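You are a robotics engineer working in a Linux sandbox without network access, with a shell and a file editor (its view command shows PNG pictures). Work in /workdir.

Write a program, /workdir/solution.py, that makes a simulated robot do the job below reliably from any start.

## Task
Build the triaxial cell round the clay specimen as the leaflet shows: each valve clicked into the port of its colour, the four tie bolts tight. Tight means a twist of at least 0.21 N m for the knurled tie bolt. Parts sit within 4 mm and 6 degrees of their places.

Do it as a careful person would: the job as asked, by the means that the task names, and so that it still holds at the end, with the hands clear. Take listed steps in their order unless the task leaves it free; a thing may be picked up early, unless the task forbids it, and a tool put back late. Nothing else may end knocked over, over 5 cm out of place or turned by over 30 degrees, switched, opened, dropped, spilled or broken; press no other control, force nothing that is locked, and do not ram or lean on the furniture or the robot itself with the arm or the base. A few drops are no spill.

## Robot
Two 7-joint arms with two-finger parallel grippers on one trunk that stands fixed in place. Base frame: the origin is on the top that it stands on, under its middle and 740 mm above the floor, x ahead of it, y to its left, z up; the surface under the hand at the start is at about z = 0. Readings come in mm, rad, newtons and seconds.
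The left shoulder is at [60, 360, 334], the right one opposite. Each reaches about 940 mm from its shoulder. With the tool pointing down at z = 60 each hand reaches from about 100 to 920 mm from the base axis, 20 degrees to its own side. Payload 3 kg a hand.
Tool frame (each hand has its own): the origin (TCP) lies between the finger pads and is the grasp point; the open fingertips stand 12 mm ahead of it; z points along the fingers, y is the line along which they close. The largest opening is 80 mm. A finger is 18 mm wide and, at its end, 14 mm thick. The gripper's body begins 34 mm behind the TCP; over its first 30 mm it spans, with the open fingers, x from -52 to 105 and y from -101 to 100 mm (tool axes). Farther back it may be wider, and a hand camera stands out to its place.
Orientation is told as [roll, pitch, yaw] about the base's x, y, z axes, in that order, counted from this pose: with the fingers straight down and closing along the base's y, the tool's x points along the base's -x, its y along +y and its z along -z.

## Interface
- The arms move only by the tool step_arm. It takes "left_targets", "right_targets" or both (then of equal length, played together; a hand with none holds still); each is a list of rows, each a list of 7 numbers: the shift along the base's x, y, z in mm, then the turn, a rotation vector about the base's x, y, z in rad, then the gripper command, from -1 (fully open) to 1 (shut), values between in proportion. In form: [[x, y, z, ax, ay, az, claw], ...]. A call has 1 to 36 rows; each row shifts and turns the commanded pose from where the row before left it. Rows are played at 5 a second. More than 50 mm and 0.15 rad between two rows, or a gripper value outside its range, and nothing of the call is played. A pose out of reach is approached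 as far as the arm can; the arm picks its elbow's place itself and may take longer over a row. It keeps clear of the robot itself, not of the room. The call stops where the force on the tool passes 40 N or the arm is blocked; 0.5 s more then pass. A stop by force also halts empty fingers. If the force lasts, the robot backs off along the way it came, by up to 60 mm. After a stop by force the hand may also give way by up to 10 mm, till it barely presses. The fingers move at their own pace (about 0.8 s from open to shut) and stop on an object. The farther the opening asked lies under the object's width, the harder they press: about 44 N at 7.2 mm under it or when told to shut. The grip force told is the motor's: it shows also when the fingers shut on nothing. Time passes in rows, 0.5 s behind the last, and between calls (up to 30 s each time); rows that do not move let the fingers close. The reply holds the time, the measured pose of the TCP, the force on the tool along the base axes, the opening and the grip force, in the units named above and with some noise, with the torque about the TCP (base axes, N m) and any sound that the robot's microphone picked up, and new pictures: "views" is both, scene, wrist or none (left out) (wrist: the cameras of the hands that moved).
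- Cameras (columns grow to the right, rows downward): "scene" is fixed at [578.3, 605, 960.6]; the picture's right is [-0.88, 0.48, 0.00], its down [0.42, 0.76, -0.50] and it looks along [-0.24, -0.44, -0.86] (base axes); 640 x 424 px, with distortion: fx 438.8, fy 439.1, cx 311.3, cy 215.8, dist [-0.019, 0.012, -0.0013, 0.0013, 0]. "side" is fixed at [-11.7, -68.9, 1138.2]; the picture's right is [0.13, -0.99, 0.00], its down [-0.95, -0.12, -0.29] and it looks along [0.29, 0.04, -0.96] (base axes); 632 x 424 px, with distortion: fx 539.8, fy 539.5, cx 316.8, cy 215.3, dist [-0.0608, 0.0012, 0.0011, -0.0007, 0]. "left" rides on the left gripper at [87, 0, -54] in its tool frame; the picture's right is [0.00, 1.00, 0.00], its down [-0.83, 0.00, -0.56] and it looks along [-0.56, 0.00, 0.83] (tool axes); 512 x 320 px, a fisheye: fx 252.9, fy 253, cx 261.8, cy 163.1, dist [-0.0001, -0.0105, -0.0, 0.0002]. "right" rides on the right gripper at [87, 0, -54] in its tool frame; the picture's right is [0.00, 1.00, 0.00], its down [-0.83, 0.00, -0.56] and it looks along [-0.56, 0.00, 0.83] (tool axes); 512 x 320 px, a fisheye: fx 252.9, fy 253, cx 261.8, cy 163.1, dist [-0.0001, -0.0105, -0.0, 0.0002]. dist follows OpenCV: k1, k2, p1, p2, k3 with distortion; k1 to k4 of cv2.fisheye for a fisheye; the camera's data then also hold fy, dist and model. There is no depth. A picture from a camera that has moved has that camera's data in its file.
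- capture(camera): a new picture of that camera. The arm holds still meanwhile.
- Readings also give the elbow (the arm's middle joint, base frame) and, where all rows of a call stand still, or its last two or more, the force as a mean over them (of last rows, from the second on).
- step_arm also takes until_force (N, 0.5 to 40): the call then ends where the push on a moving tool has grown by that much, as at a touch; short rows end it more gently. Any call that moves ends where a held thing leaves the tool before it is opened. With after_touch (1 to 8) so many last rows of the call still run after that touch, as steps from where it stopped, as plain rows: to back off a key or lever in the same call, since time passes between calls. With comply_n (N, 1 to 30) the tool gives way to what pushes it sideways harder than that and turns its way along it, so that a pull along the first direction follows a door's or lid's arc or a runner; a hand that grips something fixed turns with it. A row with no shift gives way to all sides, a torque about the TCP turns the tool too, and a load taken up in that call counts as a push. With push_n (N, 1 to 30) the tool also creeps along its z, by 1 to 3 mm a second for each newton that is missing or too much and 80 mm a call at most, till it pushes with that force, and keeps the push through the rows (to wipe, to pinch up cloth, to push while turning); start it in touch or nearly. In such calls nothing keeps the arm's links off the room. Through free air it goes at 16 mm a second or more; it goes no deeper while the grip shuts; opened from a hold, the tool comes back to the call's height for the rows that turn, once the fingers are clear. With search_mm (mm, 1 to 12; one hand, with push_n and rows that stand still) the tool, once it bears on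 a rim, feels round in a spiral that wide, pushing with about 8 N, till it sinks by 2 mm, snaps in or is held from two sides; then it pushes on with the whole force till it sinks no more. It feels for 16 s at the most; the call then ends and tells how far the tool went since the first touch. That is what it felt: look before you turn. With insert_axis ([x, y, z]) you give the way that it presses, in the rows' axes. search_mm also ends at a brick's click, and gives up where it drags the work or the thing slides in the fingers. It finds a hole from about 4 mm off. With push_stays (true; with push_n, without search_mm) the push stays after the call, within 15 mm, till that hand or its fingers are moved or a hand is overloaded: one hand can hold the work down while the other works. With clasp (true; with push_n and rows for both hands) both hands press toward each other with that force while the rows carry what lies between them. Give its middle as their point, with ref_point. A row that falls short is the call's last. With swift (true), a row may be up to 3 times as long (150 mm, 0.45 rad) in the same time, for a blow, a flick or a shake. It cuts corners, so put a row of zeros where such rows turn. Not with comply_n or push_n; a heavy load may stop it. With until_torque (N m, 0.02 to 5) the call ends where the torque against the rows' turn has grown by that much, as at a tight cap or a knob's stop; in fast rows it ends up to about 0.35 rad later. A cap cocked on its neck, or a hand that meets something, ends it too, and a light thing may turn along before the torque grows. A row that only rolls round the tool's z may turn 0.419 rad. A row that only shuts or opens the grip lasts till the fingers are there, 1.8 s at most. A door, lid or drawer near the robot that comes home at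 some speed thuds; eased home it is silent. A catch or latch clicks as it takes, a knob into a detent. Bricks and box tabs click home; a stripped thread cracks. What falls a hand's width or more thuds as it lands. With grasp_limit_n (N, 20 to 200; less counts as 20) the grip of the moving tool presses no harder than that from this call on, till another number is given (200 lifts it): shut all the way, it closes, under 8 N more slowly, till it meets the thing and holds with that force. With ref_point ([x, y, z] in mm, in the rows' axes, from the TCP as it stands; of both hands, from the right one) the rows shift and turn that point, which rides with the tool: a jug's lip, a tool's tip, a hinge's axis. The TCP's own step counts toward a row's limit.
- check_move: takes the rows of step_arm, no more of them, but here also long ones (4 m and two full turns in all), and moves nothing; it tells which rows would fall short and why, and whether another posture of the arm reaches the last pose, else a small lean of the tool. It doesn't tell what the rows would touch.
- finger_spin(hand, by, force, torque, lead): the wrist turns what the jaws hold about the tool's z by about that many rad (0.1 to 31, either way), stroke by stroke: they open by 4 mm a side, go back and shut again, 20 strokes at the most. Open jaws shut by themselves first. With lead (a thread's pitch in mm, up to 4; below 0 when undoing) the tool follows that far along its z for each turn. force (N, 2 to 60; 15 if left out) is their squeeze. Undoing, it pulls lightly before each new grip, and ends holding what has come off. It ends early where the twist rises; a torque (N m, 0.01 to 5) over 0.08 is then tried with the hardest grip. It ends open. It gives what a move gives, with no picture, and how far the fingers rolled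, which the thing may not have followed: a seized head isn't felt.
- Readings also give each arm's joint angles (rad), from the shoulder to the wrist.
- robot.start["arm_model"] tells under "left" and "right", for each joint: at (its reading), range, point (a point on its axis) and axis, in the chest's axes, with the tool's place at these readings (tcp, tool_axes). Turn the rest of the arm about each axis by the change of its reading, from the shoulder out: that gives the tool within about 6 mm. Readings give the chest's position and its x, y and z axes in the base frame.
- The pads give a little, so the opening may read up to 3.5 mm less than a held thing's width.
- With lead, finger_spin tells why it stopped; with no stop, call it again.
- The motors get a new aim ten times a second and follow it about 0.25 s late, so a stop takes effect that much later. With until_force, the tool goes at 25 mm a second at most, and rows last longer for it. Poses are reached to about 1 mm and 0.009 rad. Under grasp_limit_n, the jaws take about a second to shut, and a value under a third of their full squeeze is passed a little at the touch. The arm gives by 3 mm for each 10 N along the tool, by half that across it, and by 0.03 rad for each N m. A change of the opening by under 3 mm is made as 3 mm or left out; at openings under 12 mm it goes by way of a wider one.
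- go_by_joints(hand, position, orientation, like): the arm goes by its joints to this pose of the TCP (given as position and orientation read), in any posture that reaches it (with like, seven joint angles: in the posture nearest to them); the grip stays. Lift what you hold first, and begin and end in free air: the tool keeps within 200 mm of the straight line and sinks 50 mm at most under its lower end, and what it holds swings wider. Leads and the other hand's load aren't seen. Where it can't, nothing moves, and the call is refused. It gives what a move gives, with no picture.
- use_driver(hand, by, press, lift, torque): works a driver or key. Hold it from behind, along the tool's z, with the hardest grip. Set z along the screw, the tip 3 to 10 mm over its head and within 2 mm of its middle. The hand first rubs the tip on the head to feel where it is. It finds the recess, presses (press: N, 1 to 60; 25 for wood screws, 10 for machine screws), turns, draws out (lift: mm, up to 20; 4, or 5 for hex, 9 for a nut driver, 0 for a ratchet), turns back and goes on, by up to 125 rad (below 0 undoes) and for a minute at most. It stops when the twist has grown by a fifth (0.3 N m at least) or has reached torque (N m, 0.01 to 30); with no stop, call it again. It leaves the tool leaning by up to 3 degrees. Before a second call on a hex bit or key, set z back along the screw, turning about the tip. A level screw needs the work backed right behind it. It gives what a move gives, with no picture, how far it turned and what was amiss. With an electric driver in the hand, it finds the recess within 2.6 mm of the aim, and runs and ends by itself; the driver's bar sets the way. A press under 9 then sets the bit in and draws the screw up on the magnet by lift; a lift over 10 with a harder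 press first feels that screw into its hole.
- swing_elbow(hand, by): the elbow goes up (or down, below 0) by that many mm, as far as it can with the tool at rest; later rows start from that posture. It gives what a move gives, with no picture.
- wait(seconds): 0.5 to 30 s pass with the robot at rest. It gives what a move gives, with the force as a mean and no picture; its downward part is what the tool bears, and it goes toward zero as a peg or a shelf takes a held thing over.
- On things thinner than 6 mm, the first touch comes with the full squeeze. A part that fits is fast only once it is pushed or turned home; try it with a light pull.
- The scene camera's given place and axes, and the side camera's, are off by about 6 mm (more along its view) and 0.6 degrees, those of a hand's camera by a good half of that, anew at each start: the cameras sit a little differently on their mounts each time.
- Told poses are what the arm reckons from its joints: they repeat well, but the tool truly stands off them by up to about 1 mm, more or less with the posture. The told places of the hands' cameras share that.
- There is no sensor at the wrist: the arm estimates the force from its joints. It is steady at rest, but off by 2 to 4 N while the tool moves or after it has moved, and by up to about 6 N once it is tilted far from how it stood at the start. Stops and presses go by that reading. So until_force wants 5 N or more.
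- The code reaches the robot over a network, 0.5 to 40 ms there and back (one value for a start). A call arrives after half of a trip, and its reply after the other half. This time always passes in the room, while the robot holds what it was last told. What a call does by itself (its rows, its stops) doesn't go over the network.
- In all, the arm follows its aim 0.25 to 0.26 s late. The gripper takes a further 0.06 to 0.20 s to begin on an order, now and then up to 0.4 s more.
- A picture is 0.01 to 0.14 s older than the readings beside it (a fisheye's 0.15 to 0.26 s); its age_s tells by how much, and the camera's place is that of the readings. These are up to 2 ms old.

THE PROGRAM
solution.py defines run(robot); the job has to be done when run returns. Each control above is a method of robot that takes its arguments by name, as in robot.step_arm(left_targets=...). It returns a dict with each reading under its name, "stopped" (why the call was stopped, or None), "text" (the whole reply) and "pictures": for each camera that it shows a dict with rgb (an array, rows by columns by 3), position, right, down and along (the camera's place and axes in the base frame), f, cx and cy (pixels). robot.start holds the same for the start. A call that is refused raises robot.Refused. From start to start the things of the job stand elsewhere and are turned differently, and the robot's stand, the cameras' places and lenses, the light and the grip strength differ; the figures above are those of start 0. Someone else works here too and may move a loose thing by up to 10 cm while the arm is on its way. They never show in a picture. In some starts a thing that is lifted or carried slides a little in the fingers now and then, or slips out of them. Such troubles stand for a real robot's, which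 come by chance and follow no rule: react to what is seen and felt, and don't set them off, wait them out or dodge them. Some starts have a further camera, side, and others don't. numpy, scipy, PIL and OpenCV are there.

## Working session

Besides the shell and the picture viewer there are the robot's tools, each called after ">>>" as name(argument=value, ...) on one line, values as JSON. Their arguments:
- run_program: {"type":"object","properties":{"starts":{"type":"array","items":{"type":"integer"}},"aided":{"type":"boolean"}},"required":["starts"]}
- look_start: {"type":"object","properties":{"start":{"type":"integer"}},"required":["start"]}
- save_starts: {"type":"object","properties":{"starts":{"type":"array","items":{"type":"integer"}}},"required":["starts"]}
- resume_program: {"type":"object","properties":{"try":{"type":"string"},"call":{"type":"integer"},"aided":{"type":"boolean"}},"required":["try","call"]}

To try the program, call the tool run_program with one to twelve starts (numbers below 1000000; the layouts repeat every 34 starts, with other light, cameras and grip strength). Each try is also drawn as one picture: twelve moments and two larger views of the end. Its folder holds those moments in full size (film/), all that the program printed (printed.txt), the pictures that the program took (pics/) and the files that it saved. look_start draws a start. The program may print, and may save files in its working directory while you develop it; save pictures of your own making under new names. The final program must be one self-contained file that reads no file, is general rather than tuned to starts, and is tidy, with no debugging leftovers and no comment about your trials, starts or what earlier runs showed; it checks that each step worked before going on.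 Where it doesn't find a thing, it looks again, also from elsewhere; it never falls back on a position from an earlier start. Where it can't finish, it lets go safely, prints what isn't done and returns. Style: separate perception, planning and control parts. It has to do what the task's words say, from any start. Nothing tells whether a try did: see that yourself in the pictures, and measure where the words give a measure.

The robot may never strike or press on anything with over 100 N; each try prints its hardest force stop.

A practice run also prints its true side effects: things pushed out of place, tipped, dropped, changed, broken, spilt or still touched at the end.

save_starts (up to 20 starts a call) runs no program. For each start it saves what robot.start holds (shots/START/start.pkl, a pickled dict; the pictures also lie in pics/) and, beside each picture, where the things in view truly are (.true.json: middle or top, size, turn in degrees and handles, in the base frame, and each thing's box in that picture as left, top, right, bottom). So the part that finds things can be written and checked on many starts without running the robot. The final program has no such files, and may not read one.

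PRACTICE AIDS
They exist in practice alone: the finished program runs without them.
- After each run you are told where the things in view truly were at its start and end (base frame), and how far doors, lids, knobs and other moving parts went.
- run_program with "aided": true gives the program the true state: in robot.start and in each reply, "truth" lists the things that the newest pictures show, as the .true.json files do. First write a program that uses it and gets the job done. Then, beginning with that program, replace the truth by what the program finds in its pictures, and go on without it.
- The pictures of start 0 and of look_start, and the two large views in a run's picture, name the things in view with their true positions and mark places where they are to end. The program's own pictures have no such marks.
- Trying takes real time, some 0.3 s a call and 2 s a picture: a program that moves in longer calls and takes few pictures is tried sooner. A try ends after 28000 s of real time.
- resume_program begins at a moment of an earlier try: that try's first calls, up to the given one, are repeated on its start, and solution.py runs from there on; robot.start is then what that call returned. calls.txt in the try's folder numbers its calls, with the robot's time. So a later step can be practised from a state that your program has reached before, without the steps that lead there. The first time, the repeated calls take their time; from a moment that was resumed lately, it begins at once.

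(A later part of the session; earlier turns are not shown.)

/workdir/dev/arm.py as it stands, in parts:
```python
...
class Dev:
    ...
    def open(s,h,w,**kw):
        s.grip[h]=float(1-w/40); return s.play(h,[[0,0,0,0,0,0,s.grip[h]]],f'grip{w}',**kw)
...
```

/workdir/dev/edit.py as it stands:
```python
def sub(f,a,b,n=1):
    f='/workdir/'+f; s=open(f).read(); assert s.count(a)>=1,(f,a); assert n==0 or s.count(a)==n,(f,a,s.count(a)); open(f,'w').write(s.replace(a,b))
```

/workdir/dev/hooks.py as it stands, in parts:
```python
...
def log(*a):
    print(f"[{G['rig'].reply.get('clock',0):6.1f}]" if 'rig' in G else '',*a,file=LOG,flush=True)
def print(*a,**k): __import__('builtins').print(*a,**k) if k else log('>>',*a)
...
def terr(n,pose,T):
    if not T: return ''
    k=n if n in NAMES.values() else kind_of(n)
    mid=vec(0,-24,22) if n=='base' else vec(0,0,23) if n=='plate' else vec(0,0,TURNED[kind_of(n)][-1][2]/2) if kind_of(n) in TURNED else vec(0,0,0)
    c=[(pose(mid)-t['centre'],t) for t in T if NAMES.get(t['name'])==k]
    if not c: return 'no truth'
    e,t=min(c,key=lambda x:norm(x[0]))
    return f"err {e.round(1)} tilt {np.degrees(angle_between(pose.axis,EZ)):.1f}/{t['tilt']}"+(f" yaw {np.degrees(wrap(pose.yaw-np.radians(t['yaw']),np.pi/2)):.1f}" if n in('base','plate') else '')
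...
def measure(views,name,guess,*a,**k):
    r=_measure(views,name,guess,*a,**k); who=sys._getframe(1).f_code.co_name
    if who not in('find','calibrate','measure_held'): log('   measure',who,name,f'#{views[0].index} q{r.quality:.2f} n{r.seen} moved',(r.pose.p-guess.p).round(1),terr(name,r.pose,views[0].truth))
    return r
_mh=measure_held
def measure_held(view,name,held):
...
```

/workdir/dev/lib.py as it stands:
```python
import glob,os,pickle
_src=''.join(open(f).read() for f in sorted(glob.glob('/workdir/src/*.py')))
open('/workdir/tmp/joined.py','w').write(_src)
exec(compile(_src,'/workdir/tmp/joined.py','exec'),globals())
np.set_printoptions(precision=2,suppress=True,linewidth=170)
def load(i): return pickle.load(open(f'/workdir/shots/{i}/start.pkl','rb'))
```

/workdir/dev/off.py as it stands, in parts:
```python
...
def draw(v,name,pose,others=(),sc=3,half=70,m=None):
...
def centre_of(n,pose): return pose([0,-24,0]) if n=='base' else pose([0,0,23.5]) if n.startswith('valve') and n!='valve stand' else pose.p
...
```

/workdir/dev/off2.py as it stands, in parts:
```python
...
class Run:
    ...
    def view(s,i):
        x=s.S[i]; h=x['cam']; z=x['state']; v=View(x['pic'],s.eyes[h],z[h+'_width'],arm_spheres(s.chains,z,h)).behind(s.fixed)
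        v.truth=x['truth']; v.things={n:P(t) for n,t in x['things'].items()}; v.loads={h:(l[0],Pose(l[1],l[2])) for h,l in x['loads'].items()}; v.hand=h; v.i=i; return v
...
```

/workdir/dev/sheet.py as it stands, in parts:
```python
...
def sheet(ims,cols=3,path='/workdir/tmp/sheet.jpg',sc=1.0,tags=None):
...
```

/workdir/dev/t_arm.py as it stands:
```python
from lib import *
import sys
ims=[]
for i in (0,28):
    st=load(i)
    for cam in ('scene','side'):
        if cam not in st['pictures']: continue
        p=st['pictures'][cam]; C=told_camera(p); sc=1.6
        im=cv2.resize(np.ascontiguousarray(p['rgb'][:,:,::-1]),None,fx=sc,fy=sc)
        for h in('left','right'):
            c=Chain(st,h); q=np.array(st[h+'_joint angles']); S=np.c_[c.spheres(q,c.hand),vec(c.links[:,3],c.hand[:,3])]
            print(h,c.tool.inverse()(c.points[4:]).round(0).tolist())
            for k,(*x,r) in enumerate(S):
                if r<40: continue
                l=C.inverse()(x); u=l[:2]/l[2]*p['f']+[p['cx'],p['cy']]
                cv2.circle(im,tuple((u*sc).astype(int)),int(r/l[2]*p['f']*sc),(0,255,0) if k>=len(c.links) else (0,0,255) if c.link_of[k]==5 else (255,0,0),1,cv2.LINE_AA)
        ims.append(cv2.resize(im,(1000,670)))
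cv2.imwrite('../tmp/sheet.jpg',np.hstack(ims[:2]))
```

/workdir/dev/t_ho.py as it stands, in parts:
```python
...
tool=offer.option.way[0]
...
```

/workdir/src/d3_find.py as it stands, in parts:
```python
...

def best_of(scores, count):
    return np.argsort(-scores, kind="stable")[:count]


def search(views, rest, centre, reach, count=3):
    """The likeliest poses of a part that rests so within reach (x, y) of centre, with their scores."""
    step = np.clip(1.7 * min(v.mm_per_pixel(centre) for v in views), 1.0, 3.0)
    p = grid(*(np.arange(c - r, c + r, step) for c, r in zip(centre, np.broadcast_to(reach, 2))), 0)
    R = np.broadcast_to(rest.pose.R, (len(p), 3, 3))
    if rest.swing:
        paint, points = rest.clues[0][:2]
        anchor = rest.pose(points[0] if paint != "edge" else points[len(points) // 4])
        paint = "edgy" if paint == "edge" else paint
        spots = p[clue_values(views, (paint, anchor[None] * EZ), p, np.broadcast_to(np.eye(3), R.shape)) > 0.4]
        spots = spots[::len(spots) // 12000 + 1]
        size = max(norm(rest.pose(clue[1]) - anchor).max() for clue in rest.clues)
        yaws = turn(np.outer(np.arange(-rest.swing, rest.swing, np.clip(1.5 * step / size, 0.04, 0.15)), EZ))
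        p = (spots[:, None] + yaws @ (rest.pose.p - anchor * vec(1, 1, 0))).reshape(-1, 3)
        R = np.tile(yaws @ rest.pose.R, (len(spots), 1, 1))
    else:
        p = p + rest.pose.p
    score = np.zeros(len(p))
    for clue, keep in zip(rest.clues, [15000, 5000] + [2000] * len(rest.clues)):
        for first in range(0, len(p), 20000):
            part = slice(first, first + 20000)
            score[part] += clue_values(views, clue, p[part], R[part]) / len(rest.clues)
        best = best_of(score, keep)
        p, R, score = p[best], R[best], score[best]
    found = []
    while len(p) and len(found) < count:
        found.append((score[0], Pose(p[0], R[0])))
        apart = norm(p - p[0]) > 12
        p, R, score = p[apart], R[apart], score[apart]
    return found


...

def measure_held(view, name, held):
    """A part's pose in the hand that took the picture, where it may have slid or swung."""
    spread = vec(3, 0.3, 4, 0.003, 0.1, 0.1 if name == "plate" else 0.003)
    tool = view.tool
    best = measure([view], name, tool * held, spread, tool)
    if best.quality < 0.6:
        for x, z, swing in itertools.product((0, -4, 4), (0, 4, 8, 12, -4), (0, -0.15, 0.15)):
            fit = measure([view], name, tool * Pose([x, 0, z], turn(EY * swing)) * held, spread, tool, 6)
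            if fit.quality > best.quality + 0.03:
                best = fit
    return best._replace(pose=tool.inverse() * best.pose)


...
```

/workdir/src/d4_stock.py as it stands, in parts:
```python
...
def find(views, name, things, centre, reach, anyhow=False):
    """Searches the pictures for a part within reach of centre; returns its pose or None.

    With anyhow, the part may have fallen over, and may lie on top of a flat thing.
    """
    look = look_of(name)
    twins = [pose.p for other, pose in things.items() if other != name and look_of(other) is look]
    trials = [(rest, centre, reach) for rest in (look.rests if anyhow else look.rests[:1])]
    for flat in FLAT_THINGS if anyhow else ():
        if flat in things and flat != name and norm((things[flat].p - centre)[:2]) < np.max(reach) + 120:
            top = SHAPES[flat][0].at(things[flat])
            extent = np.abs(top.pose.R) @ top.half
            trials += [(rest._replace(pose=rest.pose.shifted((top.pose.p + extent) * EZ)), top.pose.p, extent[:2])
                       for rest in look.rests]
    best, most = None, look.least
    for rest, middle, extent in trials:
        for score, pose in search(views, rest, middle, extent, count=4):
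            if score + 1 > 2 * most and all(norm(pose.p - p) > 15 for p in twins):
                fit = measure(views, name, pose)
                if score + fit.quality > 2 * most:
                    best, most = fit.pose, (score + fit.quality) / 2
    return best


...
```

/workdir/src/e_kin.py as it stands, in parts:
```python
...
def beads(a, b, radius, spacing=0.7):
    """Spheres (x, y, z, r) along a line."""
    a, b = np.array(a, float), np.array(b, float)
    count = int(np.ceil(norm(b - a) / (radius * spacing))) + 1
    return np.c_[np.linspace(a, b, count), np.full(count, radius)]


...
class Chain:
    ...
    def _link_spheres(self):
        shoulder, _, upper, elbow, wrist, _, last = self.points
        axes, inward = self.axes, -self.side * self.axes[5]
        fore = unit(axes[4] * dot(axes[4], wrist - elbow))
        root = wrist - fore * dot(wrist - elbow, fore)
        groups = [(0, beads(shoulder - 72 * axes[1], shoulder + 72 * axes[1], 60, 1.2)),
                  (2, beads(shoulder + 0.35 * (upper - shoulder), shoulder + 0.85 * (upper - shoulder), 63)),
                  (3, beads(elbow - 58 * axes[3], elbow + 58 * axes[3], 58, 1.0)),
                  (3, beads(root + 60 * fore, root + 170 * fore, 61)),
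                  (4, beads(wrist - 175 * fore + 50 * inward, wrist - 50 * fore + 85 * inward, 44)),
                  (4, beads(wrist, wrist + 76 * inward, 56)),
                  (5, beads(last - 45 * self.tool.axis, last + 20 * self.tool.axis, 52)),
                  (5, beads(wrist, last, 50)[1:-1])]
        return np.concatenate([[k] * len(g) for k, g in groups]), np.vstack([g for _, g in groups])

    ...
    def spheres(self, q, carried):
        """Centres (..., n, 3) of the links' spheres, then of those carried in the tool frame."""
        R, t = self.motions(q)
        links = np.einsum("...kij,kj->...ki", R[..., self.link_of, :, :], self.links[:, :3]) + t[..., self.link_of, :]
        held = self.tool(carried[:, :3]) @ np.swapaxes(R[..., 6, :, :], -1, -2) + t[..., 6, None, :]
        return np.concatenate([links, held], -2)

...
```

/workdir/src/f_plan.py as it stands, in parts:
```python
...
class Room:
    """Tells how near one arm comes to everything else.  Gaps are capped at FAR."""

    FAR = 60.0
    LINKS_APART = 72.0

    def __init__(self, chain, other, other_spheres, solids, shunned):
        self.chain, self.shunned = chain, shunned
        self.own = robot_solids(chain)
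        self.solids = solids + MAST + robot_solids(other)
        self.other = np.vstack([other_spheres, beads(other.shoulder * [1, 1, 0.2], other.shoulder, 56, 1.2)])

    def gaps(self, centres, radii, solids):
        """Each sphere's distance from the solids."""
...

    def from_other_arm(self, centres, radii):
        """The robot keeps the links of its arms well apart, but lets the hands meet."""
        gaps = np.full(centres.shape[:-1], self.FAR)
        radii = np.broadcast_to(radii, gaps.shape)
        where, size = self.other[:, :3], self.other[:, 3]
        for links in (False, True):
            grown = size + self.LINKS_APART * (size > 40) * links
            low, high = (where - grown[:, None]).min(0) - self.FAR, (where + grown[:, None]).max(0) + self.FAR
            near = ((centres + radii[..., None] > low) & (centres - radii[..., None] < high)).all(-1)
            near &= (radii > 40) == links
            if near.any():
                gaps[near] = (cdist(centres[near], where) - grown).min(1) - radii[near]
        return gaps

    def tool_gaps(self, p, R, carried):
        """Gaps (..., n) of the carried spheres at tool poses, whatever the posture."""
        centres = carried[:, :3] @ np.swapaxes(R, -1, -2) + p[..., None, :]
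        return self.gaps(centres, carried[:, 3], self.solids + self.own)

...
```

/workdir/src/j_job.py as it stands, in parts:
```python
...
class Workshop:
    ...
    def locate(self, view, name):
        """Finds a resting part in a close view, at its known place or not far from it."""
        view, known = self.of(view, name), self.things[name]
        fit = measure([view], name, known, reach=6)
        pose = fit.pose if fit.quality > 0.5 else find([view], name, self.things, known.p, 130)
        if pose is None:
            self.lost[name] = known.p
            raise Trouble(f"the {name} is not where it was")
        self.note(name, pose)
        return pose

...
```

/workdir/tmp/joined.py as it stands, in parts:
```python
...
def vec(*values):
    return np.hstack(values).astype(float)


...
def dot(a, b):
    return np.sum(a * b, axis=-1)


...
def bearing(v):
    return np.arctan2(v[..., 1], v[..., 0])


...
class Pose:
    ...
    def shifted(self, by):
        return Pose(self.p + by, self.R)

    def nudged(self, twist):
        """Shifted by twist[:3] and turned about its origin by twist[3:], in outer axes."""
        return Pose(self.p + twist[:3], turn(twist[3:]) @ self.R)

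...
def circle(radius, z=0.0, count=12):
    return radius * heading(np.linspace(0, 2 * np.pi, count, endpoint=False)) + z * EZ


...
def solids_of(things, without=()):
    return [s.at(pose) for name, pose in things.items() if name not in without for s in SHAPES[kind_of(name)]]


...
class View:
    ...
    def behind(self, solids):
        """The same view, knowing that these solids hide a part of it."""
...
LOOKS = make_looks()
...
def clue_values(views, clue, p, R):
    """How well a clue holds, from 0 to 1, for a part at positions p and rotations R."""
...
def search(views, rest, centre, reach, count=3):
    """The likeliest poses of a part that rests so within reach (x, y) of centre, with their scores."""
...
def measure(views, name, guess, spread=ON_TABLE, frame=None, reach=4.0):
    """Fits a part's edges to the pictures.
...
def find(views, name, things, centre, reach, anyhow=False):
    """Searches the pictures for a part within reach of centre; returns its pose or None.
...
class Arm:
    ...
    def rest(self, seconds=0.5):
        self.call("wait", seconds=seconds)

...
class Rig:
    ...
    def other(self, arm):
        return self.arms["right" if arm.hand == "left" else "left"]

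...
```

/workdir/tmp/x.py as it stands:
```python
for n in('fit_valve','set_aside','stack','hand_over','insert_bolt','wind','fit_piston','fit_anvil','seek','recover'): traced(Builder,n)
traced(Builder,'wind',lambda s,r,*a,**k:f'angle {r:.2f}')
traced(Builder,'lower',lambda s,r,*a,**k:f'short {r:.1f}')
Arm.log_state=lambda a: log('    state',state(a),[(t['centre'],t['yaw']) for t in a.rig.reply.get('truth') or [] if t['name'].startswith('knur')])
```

View /workdir/tmp/sheet.jpg

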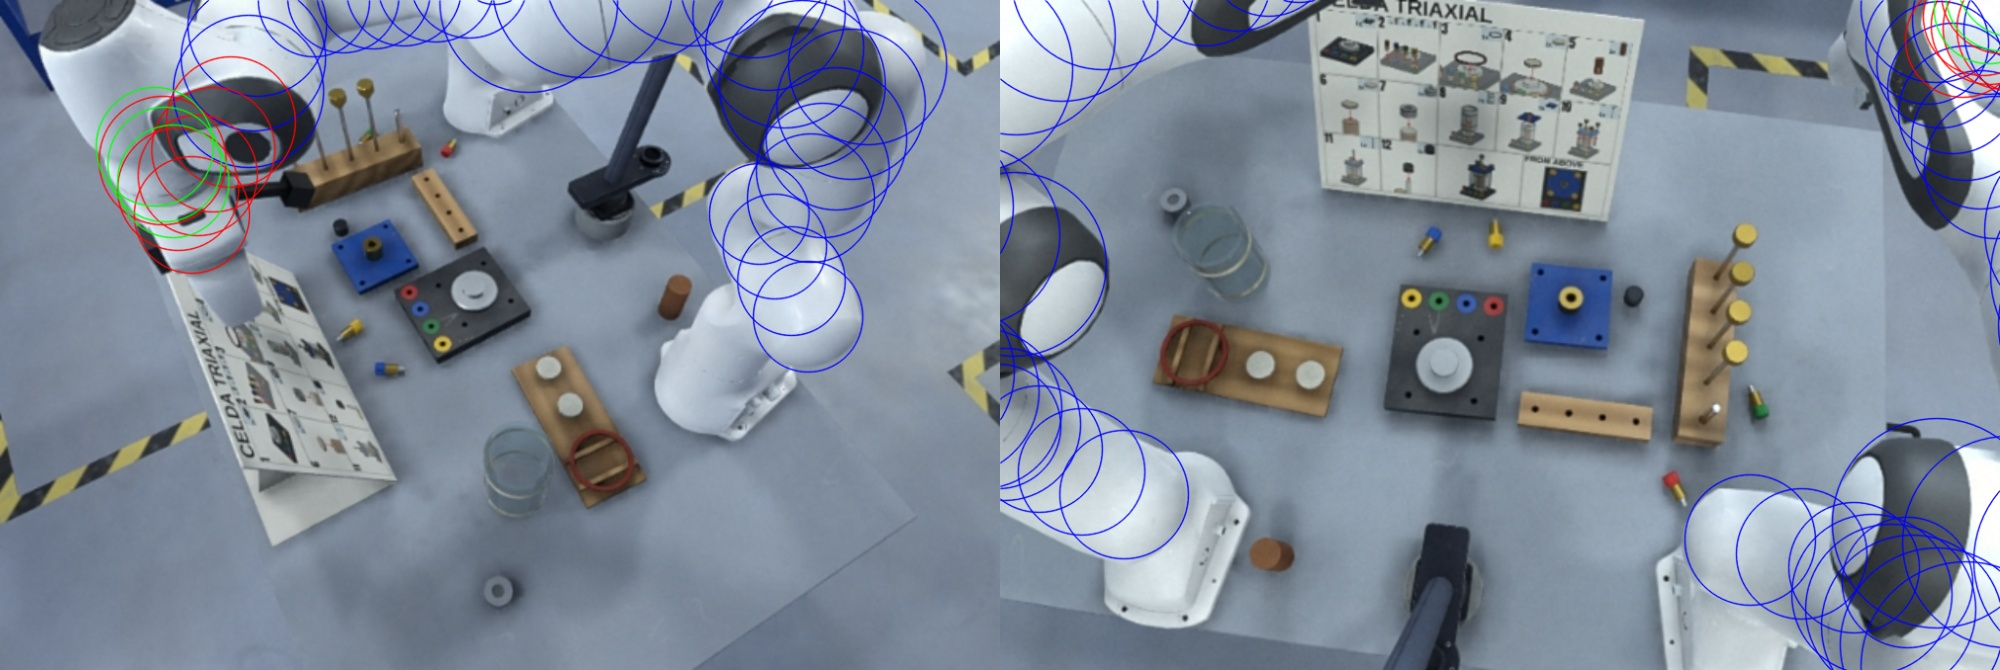

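```bash
cd /workdir/dev && python3 - <<'EOF'
from edit import sub
sub('src/e_kin.py','''        root = wrist - fore * dot(wrist - elbow, fore)
''','''        root = wrist - fore * dot(wrist - elbow, fore)
        hub = last + self.tool.axis * dot(wrist - last, self.tool.axis)
''')
sub('src/e_kin.py','''beads(last - 45 * self.tool.axis, last + 20 * self.tool.axis, 52)),
                  (5, beads(wrist, last, 50)[1:-1])]''','''beads(hub - 45 * self.tool.axis, hub + 20 * self.tool.axis, 52)),
                  (5, beads(wrist, hub, 50)[1:-1])]''')
EOF
python3 t_arm.py >/dev/null; cat > t_x.py <<'EOF'
from off2 import *
r=Run('019_start28')
L,Rr=r.chains['left'],r.chains['right']
ql=vec(0.7,0.61,0.63,2.07,-1.11,0.8,-0.97); qr=vec(-0.48,-0.48,-0.51,2.24,-0.23,1.33,0.12)
A=np.c_[L.spheres(ql,L.hand),vec(L.links[:,3],L.hand[:,3])]; B=np.c_[Rr.spheres(qr,Rr.hand),vec(Rr.links[:,3],Rr.hand[:,3])]
D=cdist(A[:,:3],B[:,:3])-A[:,3,None]-B[:,3]
for k in np.argsort(D,axis=None)[:8]:
    a,b=np.unravel_index(k,D.shape); print(a,b,A[a],B[b],D[a,b])
print(L.link_of)
EOF
python3 t_x.py; python3 t_ho.py
```

```text
24 2 [ 148.84 -193.84  312.66   52.  ] [  93.36 -296.1   333.8    60.  ] 6.241573441598916
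25 2 [ 160.58 -193.15  282.36   52.  ] [  93.36 -296.1   333.8    60.  ] 21.276896874447345
26 2 [ 172.32 -192.46  252.06   52.  ] [  93.36 -296.1   333.8    60.  ] 41.80797375630141
28 2 [ 179.4  -167.99  276.82   50.  ] [  93.36 -296.1   333.8    60.  ] 54.50122431283771
102 2 [ 182.08 -191.88  226.9    47.  ] [  93.36 -296.1   333.8    60.  ] 66.66657953788427
24 1 [ 148.84 -193.84  312.66   52.  ] [  60.14 -359.98  333.8    60.  ] 77.51223697603336
27 2 [ 193.7  -143.09  282.93   50.  ] [  93.36 -296.1   333.8    60.  ] 79.90690842818117
101 2 [ 188.94 -191.48  209.18   47.  ] [  93.36 -296.1   333.8    60.  ] 81.7071762552784
[0 0 0 2 2 2 2 2 3 3 3 3 3 3 3 4 4 4 4 4 4 4 4 4 5 5 5 5 5]
[19.64  0.    7.13] [-1.   -0.   -0.09] [-5.25  0.01 20.22]
0 offers 12 [np.float64(1.5), np.float64(1.8), np.float64(2.0), np.float64(2.0), np.float64(2.1), np.float64(2.1), np.float64(2.1), np.float64(2.2), np.float64(2.4), np.float64(2.8), np.float64(3.0), np.float64(3.7)]
   [330.   -23.89 291.59] [ 0.    0.44 -0.9 ] [np.float64(3.6), np.float64(9.4)]
   [330.   -20.34 284.91] [ 0.    0.68 -0.73] [np.float64(2.9), np.float64(8.8)]
   [339.75 -17.85 284.91] [-0.33  0.6  -0.73] [np.float64(3.3), np.float64(10.0)]
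   [341.45 -20.96 291.59] [-0.21  0.38 -0.9 ] [np.float64(4.1), np.float64(10.0)]
0.710737943649292
30 offers 12 [np.float64(1.5), np.float64(1.8), np.float64(2.0), np.float64(2.0), np.float64(2.1), np.float64(2.1), np.float64(2.1), np.float64(2.2), np.float64(2.4), np.float64(2.8), np.float64(3.0), np.float64(3.7)]
   [330.   -23.89 291.59] [ 0.    0.44 -0.9 ] [np.float64(3.6), np.float64(9.4)]
   [330.   -20.34 284.91] [ 0.    0.68 -0.73] [np.float64(2.9), np.float64(8.8)]
   [339.75 -17.85 284.91] [-0.33  0.6  -0.73] [np.float64(3.3), np.float64(10.0)]
   [341.45 -20.96 291.59] [-0.21  0.38 -0.9 ] [np.float64(4.1), np.float64(10.0)]
0.6433782577514648
50 offers 12 [np.float64(1.5), np.float64(1.8), np.float64(2.0), np.float64(2.0), np.float64(2.1), np.float64(2.1), np.float64(2.1), np.float64(2.2), np.float64(2.4), np.float64(2.8), np.float64(3.0), np.float64(3.7)]
   [330.   -23.89 291.59] [ 0.    0.44 -0.9 ] [np.float64(3.6), np.float64(9.4)]
   [330.   -20.34 284.91] [ 0.    0.68 -0.73] [np.float64(3.1), np.float64(9.1)]
   [339.75 -17.85 284.91] [-0.33  0.6  -0.73] [np.float64(3.3), np.float64(10.0)]
   [341.45 -20.96 291.59] [-0.21  0.38 -0.9 ] [np.float64(4.4), np.float64(10.2)]
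0.6224789619445801
72 offers 12 [np.float64(1.5), np.float64(1.8), np.float64(2.0), np.float64(2.0), np.float64(2.1), np.float64(2.1), np.float64(2.1), np.float64(2.2), np.float64(2.4), np.float64(2.8), np.float64(3.0), np.float64(3.7)]
   [330.   -23.89 291.59] [ 0.    0.44 -0.9 ] [np.float64(3.6), np.float64(9.4)]
   [330.   -20.34 284.91] [ 0.    0.68 -0.73] [np.float64(3.3), np.float64(10.1)]
   [339.75 -17.85 284.91] [-0.33  0.6  -0.73] [np.float64(3.4), np.float64(10.0)]
   [341.45 -20.96 291.59] [-0.21  0.38 -0.9 ] [np.float64(4.5), np.float64(10.5)]
0.6253025531768799
[ 1.04 -0.44 -0.2   2.74  0.42  0.53 -1.06] [-0.05 -0.59  0.79  2.76  1.8   1.02 -2.08] [[-0.   -1.    0.  ]
 [-0.9   0.    0.44]
 [-0.44 -0.   -0.9 ]] [[ 0.    1.   -0.  ]
 [ 0.52 -0.   -0.85]
 [-0.85 -0.   -0.52]]
101 100 [330.01 -77.28 401.29  47.  ] [329.98 104.18 363.46  47.  ] 91.36261775614435
102 100 [330.01 -85.59 418.37  47.  ] [329.98 104.18 363.46  47.  ] 103.55994914569573
101 101 [330.01 -77.28 401.29  47.  ] [329.98 120.41 373.34  47.  ] 105.65265819790503
24 23 [216.07 -93.45 487.88  56.  ] [290.07 119.92 501.    56.  ] 114.21318453182553
103 100 [330.   -93.91 435.46  47.  ] [329.98 104.18 363.46  47.  ] 116.76661726063173
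30 [0 0 0 2 2 2 2 2 3 3 3 3 3 3 3 3 4 4 4 4 4 4 4 4 4 5 5 5 5 5]
```

View /workdir/tmp/sheet.jpg

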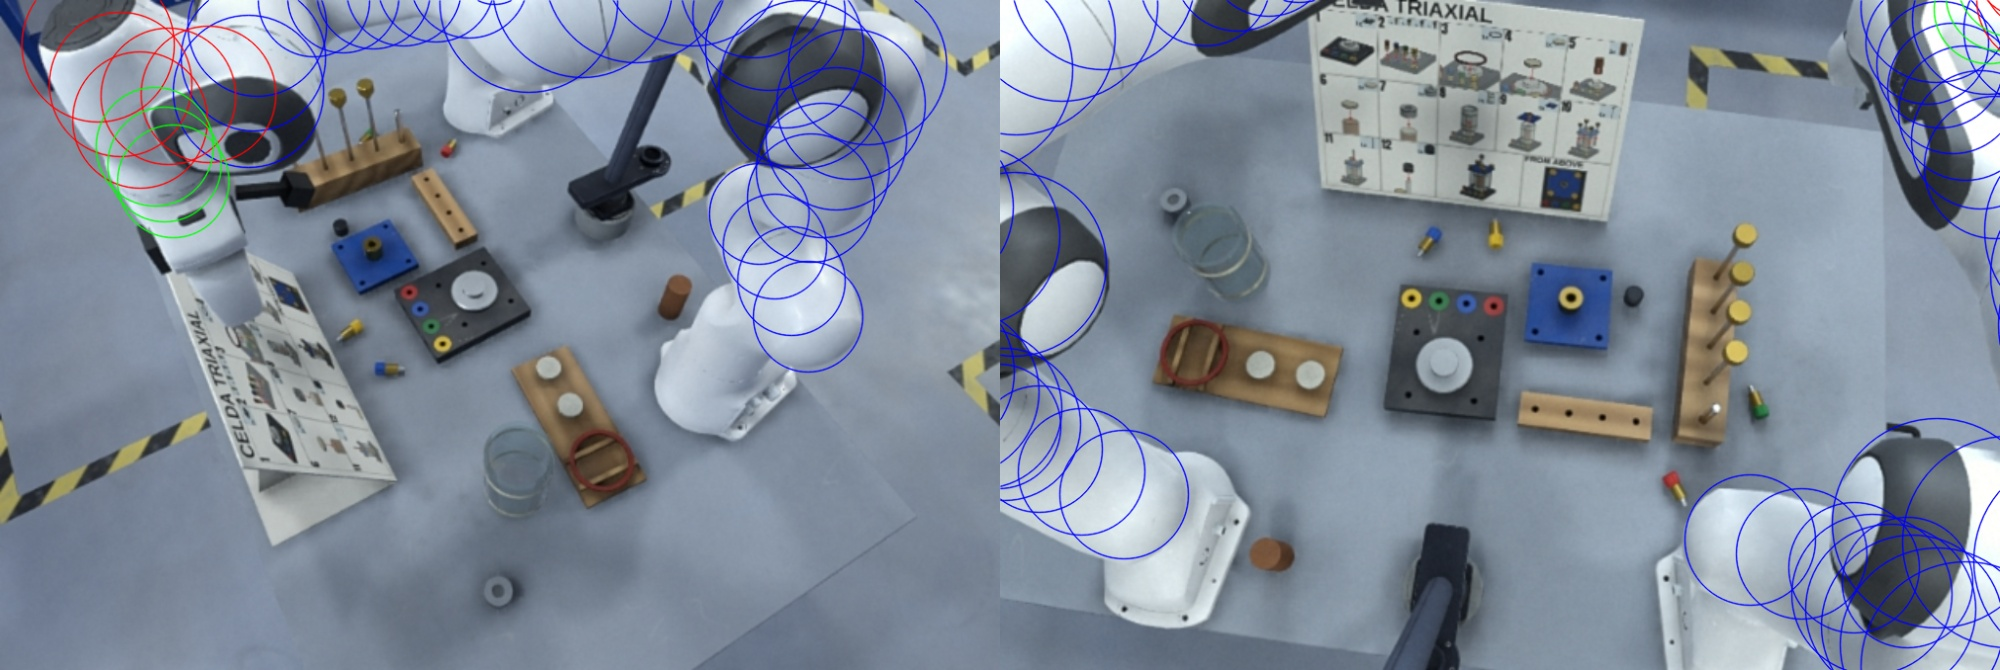

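```bash
cd /workdir/dev && python3 - <<'EOF'
from edit import sub
s=open('/workdir/src/f_plan.py').read()
a=s.index('    def from_other_arm'); b=s.index('    def tool_gaps')
s=s[:a]+'''    def from_other_arm(self, centres, radii):
        gaps = np.full(centres.shape[:-1], self.FAR)
        radii = np.broadcast_to(radii, gaps.shape)
        where, size = self.other[:, :3], self.other[:, 3]
        low, high = (where - size[:, None]).min(0) - self.FAR, (where + size[:, None]).max(0) + self.FAR
        near = ((centres + radii[..., None] > low) & (centres - radii[..., None] < high)).all(-1)
        if near.any():
            gaps[near] = (cdist(centres[near], where) - size).min(1) - radii[near]
        return gaps

'''+s[b:]
s=s.replace('''    LINKS_APART = 72.0
''','''    LINK_MARGIN = 18.0
''').replace('''other.shoulder, 56, 1.2)])
''','''other.shoulder, 56, 1.2)])
        self.other[self.other[:, 3] > 40, 3] += self.LINK_MARGIN
''')
open('/workdir/src/f_plan.py','w').write(s)
EOF
cat > t_x.py <<'EOF'
from off2 import *
r=Run('021_start46')
ims=[]
for i in (34,35,43):
    v=r.view(i); n='valve red'; k=v.things[n]; oth=solids_of(v.things,[n]); vv=v.behind(oth)
    p=find([vv],n,v.things,k.p,130)
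    print(i,[t for t in v.truth if t['name']=='red valve'][0]['centre'],centre_of(n,k),centre_of(n,p))
    for s,q in search([vv],LOOKS[n].rests[0],k.p,130,4): f=measure([vv],n,q); print('   ',round(s,2),centre_of(n,q),round(f.quality,2),centre_of(n,f.pose))
    ims+=[draw(v,n,k,oth),draw(v,n,p,oth)]
cv2.imwrite('../tmp/sheet.jpg',np.vstack([np.hstack(ims[::2]),np.hstack(ims[1::2])]))
EOF
python3 t_x.py
```

```text
34 [220.0, 69.0, 9.0] [219.43  66.2    9.26] [214.66  72.8    9.26]
    0.9 [216.29  72.43   9.26] 0.39 [214.66  72.8    9.26]
    0.82 [216.52  69.35   9.26] 0.32 [219.1   69.24   9.26]
    0.72 [212.03  76.92   9.26] 0.25 [212.52  76.24   9.26]
    0.71 [209.77  65.69   9.26] 0.21 [209.57  66.4    9.26]
35 [220.0, 69.0, 9.0] [214.66  72.8    9.26] [215.19  72.04   9.26]
    0.9 [215.79  71.68   9.26] 0.4 [215.19  72.04   9.26]
    0.8 [215.78  68.67   9.26] 0.21 [216.31  69.13   9.26]
    0.73 [212.59  75.8    9.26] 0.22 [211.68  75.57   9.26]
    0.69 [208.92  65.09   9.26] 0.22 [208.94  65.39   9.26]
43 [218.0, 41.0, 9.0] [218.2   52.81   9.26] [211.5   43.45   9.26]
    0.89 [212.2   43.39   9.26] 0.4 [211.5   43.45   9.26]
    0.85 [212.84  39.65   9.26] 0.25 [212.33  39.17   9.26]
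    0.72 [208.05  47.69   9.26] 0.28 [208.53  46.49   9.26]
    0.7 [208.49  34.08   9.26] 0.22 [208.5   34.72   9.26]
```

View /workdir/tmp/sheet.jpg

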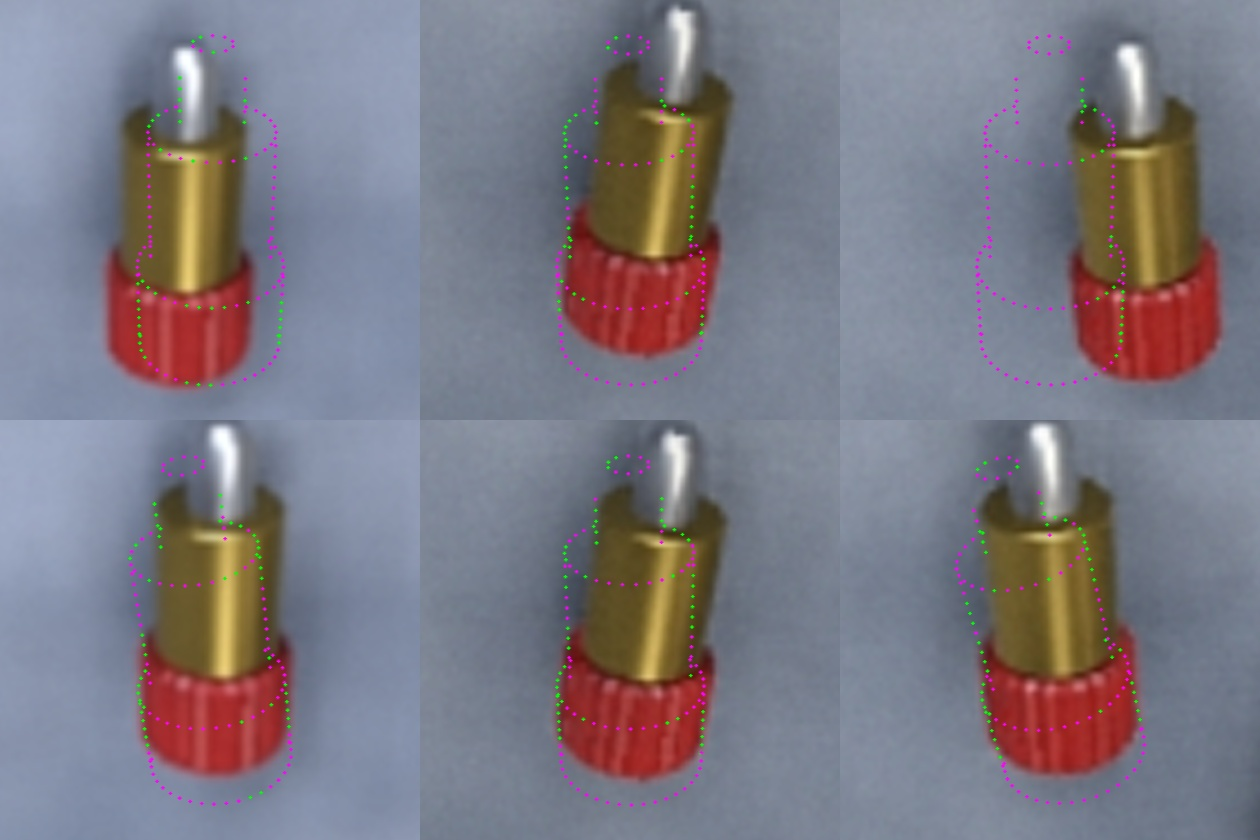

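```bash
cd /workdir/dev && python3 - <<'EOF'
from edit import sub
sub('src/d3_find.py','''def best_of(scores, count):
    return np.argsort(-scores, kind="stable")[:count]
''','''def best_of(scores, count):
    """The indices of the best scores, with no leaning among those that are much alike."""
    return np.argsort(np.random.default_rng(0).uniform(0, 0.01, len(scores)) - scores)[:count]
''')
sub('src/d3_find.py','''for v in views), 1.0, 3.0)''','''for v in views), 1.5, 3.0)''')
sub('src/d3_find.py','''[15000, 5000] + [2000] * len(rest.clues)''','''[20000, 8000] + [4000] * len(rest.clues)''')
sub('src/d3_find.py','''    found = []
    while len(p)''','''    found, best = [], np.argsort(-score)
    p, R, score = p[best], R[best], score[best]
    while len(p)''')
EOF
python3 t_x.py; cat t_stock.py
```

```text
34 [220.0, 69.0, 9.0] [219.43  66.2    9.26] [216.52  72.65   9.26]
    0.89 [216.76  72.61   9.26] 0.34 [216.52  72.65   9.26]
    0.81 [214.72  70.79   9.26] 0.29 [213.91  71.6    9.26]
    0.73 [212.09  77.11   9.26] 0.26 [212.56  76.2    9.26]
    0.7 [208.57  65.45   9.26] 0.18 [209.46  65.29   9.26]
35 [220.0, 69.0, 9.0] [214.66  72.8    9.26] [216.53  71.72   9.26]
    0.89 [216.7   71.55   9.26] 0.35 [216.53  71.72   9.26]
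    0.74 [213.73  67.02   9.26] 0.27 [213.54  67.19   9.26]
    0.74 [213.65  75.49   9.26] 0.28 [214.28  75.28   9.26]
    0.65 [209.49  63.12   9.26] 0.15 [208.97  62.95   9.26]
43 [218.0, 41.0, 9.0] [218.2   52.81   9.26] [211.46  43.45   9.26]
    0.89 [212.78  43.44   9.26] 0.4 [211.46  43.45   9.26]
    0.8 [211.88  40.12   9.26] 0.26 [211.35  39.8    9.26]
    0.72 [208.79  48.1    9.26] 0.25 [210.35  48.45   9.26]
    0.69 [207.18  35.21   9.26] 0.26 [207.53  35.92   9.26]
from off import *
import time,sys
from collections import defaultdict
out=defaultdict(list); tm=defaultdict(float)
ORDER=["leaflet","base","plate","tray","bolt rack","valve stand","ring","stone 1","stone 2","specimen","bolt 1","bolt 2","bolt 3","bolt 4","valve blue","valve green","valve red","valve yellow","anvil","chamber","cap"]
for d in SURV:
    V,T=views_of(d); things={}
    for n in ORDER:
        t=time.time(); f=search(V,look_of(n),vec(330,0,0),(390,700)); things[n]=f[0][1]
        m=measure(V,n,f[0][1])
        V=[v.behind(solids_of({n:things[n]})) for v in V]; tm[n]+=time.time()-t
        e=norm(err(n,f[0][1],T))
        out[n].append(f'{f[0][0]:.2f}/{f[1][0] if len(f)>1 else 0:.2f} q{m.quality:.1f} '+(f'{e:3.0f}{norm(err(n,m.pose,T)):3.0f}' if e==e else '      '))
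    print(d[-7:],things['leaflet'].p,things['leaflet'].yaw)
for n in out: print(f'{n:12s} {tm[n]/len(SURV):.1f}s','|'.join(out[n]))
```

```bash
cd /workdir/dev && cat > t_x.py <<'EOF'
from off2 import *
r=Run('021_start46')
for i in (34,35,43):
    v=r.view(i); n='valve red'; k=v.things[n]; oth=solids_of(v.things,[n]); vv=v.behind(oth)
    t=[t for t in v.truth if t['name']=='red valve'][0]
    rest=LOOKS[n].rests[0]; f=search([vv],rest,k.p,130,4)[0][1]
    best=max((measure([vv],n,f.nudged(vec(dx,dy,0,0,0,dz))) for dx in range(-9,10,3) for dy in range(-9,10,3) for dz in (-.15,0,.15)),key=lambda m:m.quality)
    print(t['centre'],centre_of(n,best.pose),best.quality)
    for q in (f,best.pose): print([round(float(clue_values([vv],c,q.p[None],q.R[None])[0]),2) for c in rest.clues],np.degrees(bearing(q.axis)).round())
EOF
python3 t_x.py
```

```text
[220.0, 69.0, 9.0] [220.07  69.87   9.26] 0.860637123602361
[1.0, 0.99, 1.0, 0.58] 174.0
[0.88, 0.95, 1.0, 0.46] 167.0
[220.0, 69.0, 9.0] [220.12  69.03   9.26] 0.8518386654013607
[1.0, 0.98, 1.0, 0.59] 171.0
[0.86, 0.96, 1.0, 0.48] 167.0
[218.0, 41.0, 9.0] [217.34  41.38   9.26] 0.8414504653072831
[1.0, 0.99, 1.0, 0.57] -177.0
[0.87, 0.94, 1.0, 0.5] 178.0
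```

```bash
cd /workdir/dev && python3 - <<'EOF'
from edit import sub
sub('src/d3_find.py','''def measure_held(view''','''def measure_around(views, name, guess):
    """Measures a part that rests on the table, from several starts round the guess if need be."""
    best = measure(views, name, guess, reach=6)
    for shift in np.vstack([circle(4, 0, 6), circle(8, 0, 8)]):
        if best.quality > 0.65:
            break
        fit = measure(views, name, guess.shifted(shift), reach=6)
        if fit.quality > best.quality + 0.08:
            best = fit
    return best


def measure_held(view''')
sub('src/d4_stock.py','''(score + fit.quality) / 2
    return best
''','''(score + fit.quality) / 2
    return best and measure_around(views, name, best).pose
''')
sub('src/j_job.py','''fit = measure([view], name, known, reach=6)
        pose = fit.pose''','''fit = measure_around([view], name, known)
        pose = fit.pose''')
sub('dev/hooks.py','''if who not in('find','calibrate','measure_held')''','''if who not in('find','calibrate','measure_held','measure_around')''')
sub('dev/hooks.py','''_mh=measure_held''','''_ma=measure_around
def measure_around(views,name,guess):
    r=_ma(views,name,guess)
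    if len(views)<12: log('   around',name,f'#{views[0].index} q{r.quality:.2f} n{r.seen} moved',(r.pose.p-guess.p).round(1),terr(name,r.pose,views[0].truth))
    return r
_mh=measure_held''')
EOF
cat > t_x.py <<'EOF'
from off2 import *
r=Run('021_start46')
for i in (34,35,43):
    v=r.view(i); n='valve red'; k=v.things[n]; oth=solids_of(v.things,[n]); vv=v.behind(oth)
    t=[t for t in v.truth if t['name']=='red valve'][0]
    m=measure_around([vv],n,k)
    print(t['centre'],centre_of(n,find([vv],n,v.things,k.p,130)),centre_of(n,m.pose),m.quality)
EOF
python3 t_x.py; cd ..; ./build.sh dev/hooks.py tmp/x.py
```

```text
[220.0, 69.0, 9.0] [220.06  69.87   9.26] [220.09  69.86   9.26] 0.8448750795963247
[220.0, 69.0, 9.0] [220.12  69.02   9.26] [220.12  69.02   9.26] 0.8423676219418544
[218.0, 41.0, 9.0] [217.34  41.38   9.26] [219.29  44.65   9.26] 0.41544594043703115
2168 solution.py
```

>>> run_program(starts=[28,46], aided=true)

```text
start 28: the program ran to its end; ended at 1094 s after 780 calls; force stops 0; side effects: wj bolt1 is still touched; picture: runs/022_start28/film.png
truly, at the start (base frame, mm): cell base middle [253.0, 69.0, 22.0], turned 4.0 degrees; porous stone middle [336.0, 312.0, 20.0], turned -101.0 degrees; porous stone middle [322.0, 243.0, 20.0], turned -101.0 degrees; clay specimen middle [410.0, 130.0, 38.0], turned 143.0 degrees; specimen top cap middle [446.0, 53.0, 11.0], turned -131.0 degrees; seal ring middle [354.0, 405.0, 20.0], turned -101.0 degrees; clear chamber middle [519.0, 383.0, 70.0], turned 89.0 degrees; top plate middle [448.0, -67.0, 23.0], turned -93.0 degrees; loading piston middle [363.0, -325.0, 64.0], turned -105.0 degrees; piston anvil middle [540.0, -227.0, 11.0], turned -155.0 degrees; red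 valve middle [152.0, -191.0, 9.0], turned -177.0 degrees; blue valve middle [205.0, -203.0, 9.0], turned -11.0 degrees; green valve middle [491.0, -168.0, 9.0], turned -29.0 degrees; yellow valve middle [472.0, -237.0, 9.0], turned -16.0 degrees; knurled tie bolt middle [411.0, -338.0, 102.0], turned -105.0 degrees; knurled tie bolt middle [460.0, -351.0, 102.0], turned -105.0 degrees
truly, at the end (base frame, mm): cell base middle [253.0, 69.0, 22.0], turned 5.0 degrees; porous stone middle [248.0, 93.0, 47.0], turned -100.0 degrees; porous stone middle [251.0, 92.0, 130.0], turned -100.0 degrees; clay specimen middle [251.0, 93.0, 88.0], turned 159.0 degrees; specimen top cap middle [249.0, 93.0, 143.0], turned -115.0 degrees; seal ring middle [251.0, 93.0, 25.0], turned -115.0 degrees; clear chamber middle [251.0, 93.0, 97.0], turned 61.0 degrees; top plate middle [251.0, 94.0, 184.0], turned -85.0 degrees; loading piston middle [363.0, -325.0, 64.0], turned -105.0 degrees; piston anvil middle [540.0, -227.0, 11.0], turned -155.0 degrees; red valve middle [202.0, -4.0, 36.0], turned -164.0 degrees; blue valve middle [240.0, 0.0, 35.0], turned 166.0 degrees; green valve middle [278.0, 3.0, 35.0], turned 165.0 degrees; yellow valve middle [316.0, 6.0, 35.0], turned -170.0 degrees; knurled tie bolt middle [211.0, 45.0, 115.0], turned -61.0 degrees; knurled tie bolt middle [299.0, 54.0, 118.0], turned -30.0 degrees

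start 46: the program ran to its end; ended at 308 s after 179 calls; force stops 0; side effects: none; picture: runs/022_start46/film.png
truly, at the start (base frame, mm): cell base middle [369.0, 27.0, 22.0], turned -91.0 degrees; porous stone middle [233.0, 267.0, 20.0], turned -79.0 degrees; porous stone middle [246.0, 198.0, 20.0], turned -79.0 degrees; clay specimen middle [341.0, 146.0, 38.0], turned -85.0 degrees; specimen top cap middle [431.0, 350.0, 11.0], turned -98.0 degrees; seal ring middle [215.0, 360.0, 20.0], turned -79.0 degrees; clear chamber middle [473.0, 244.0, 70.0], turned -93.0 degrees; top plate middle [430.0, -195.0, 23.0], turned -120.0 degrees; loading piston middle [308.0, -412.0, 64.0], turned -75.0 degrees; piston anvil middle [280.0, -210.0, 11.0], turned -136.0 degrees; red valve middle [259.0, 9.0, 9.0], turned 40.0 degrees; blue valve middle [177.0, -386.0, 9.0], turned -2.0 degrees; green valve middle [169.0, 1.0, 9.0], turned -157.0 degrees; yellow valve middle [196.0, -75.0, 9.0], turned 165.0 degrees; knurled tie bolt middle [357.0, -399.0, 102.0], turned -75.0 degrees; knurled tie bolt middle [405.0, -386.0, 102.0], turned -75.0 degrees
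truly, at the end (base frame, mm): cell base middle [369.0, 27.0, 22.0], turned -91.0 degrees; porous stone middle [233.0, 267.0, 20.0], turned -79.0 degrees; porous stone middle [246.0, 198.0, 20.0], turned -79.0 degrees; clay specimen middle [341.0, 146.0, 38.0], turned -85.0 degrees; specimen top cap middle [431.0, 350.0, 11.0], turned -98.0 degrees; seal ring middle [215.0, 360.0, 20.0], turned -79.0 degrees; clear chamber middle [473.0, 244.0, 70.0], turned -93.0 degrees; top plate middle [430.0, -195.0, 23.0], turned -120.0 degrees; loading piston middle [308.0, -412.0, 64.0], turned -75.0 degrees; piston anvil middle [280.0, -210.0, 11.0], turned -136.0 degrees; red valve middle [302.0, 85.0, 36.0], turned -165.0 degrees; blue valve middle [177.0, -386.0, 9.0], turned -2.0 degrees; green valve middle [169.0, 1.0, 9.0], turned -157.0 degrees; yellow valve middle [196.0, -75.0, 9.0], turned 165.0 degrees; knurled tie bolt middle [357.0, -399.0, 102.0], turned -75.0 degrees; knurled tie bolt middle [405.0, -386.0, 102.0], turned -75.0 degrees
```

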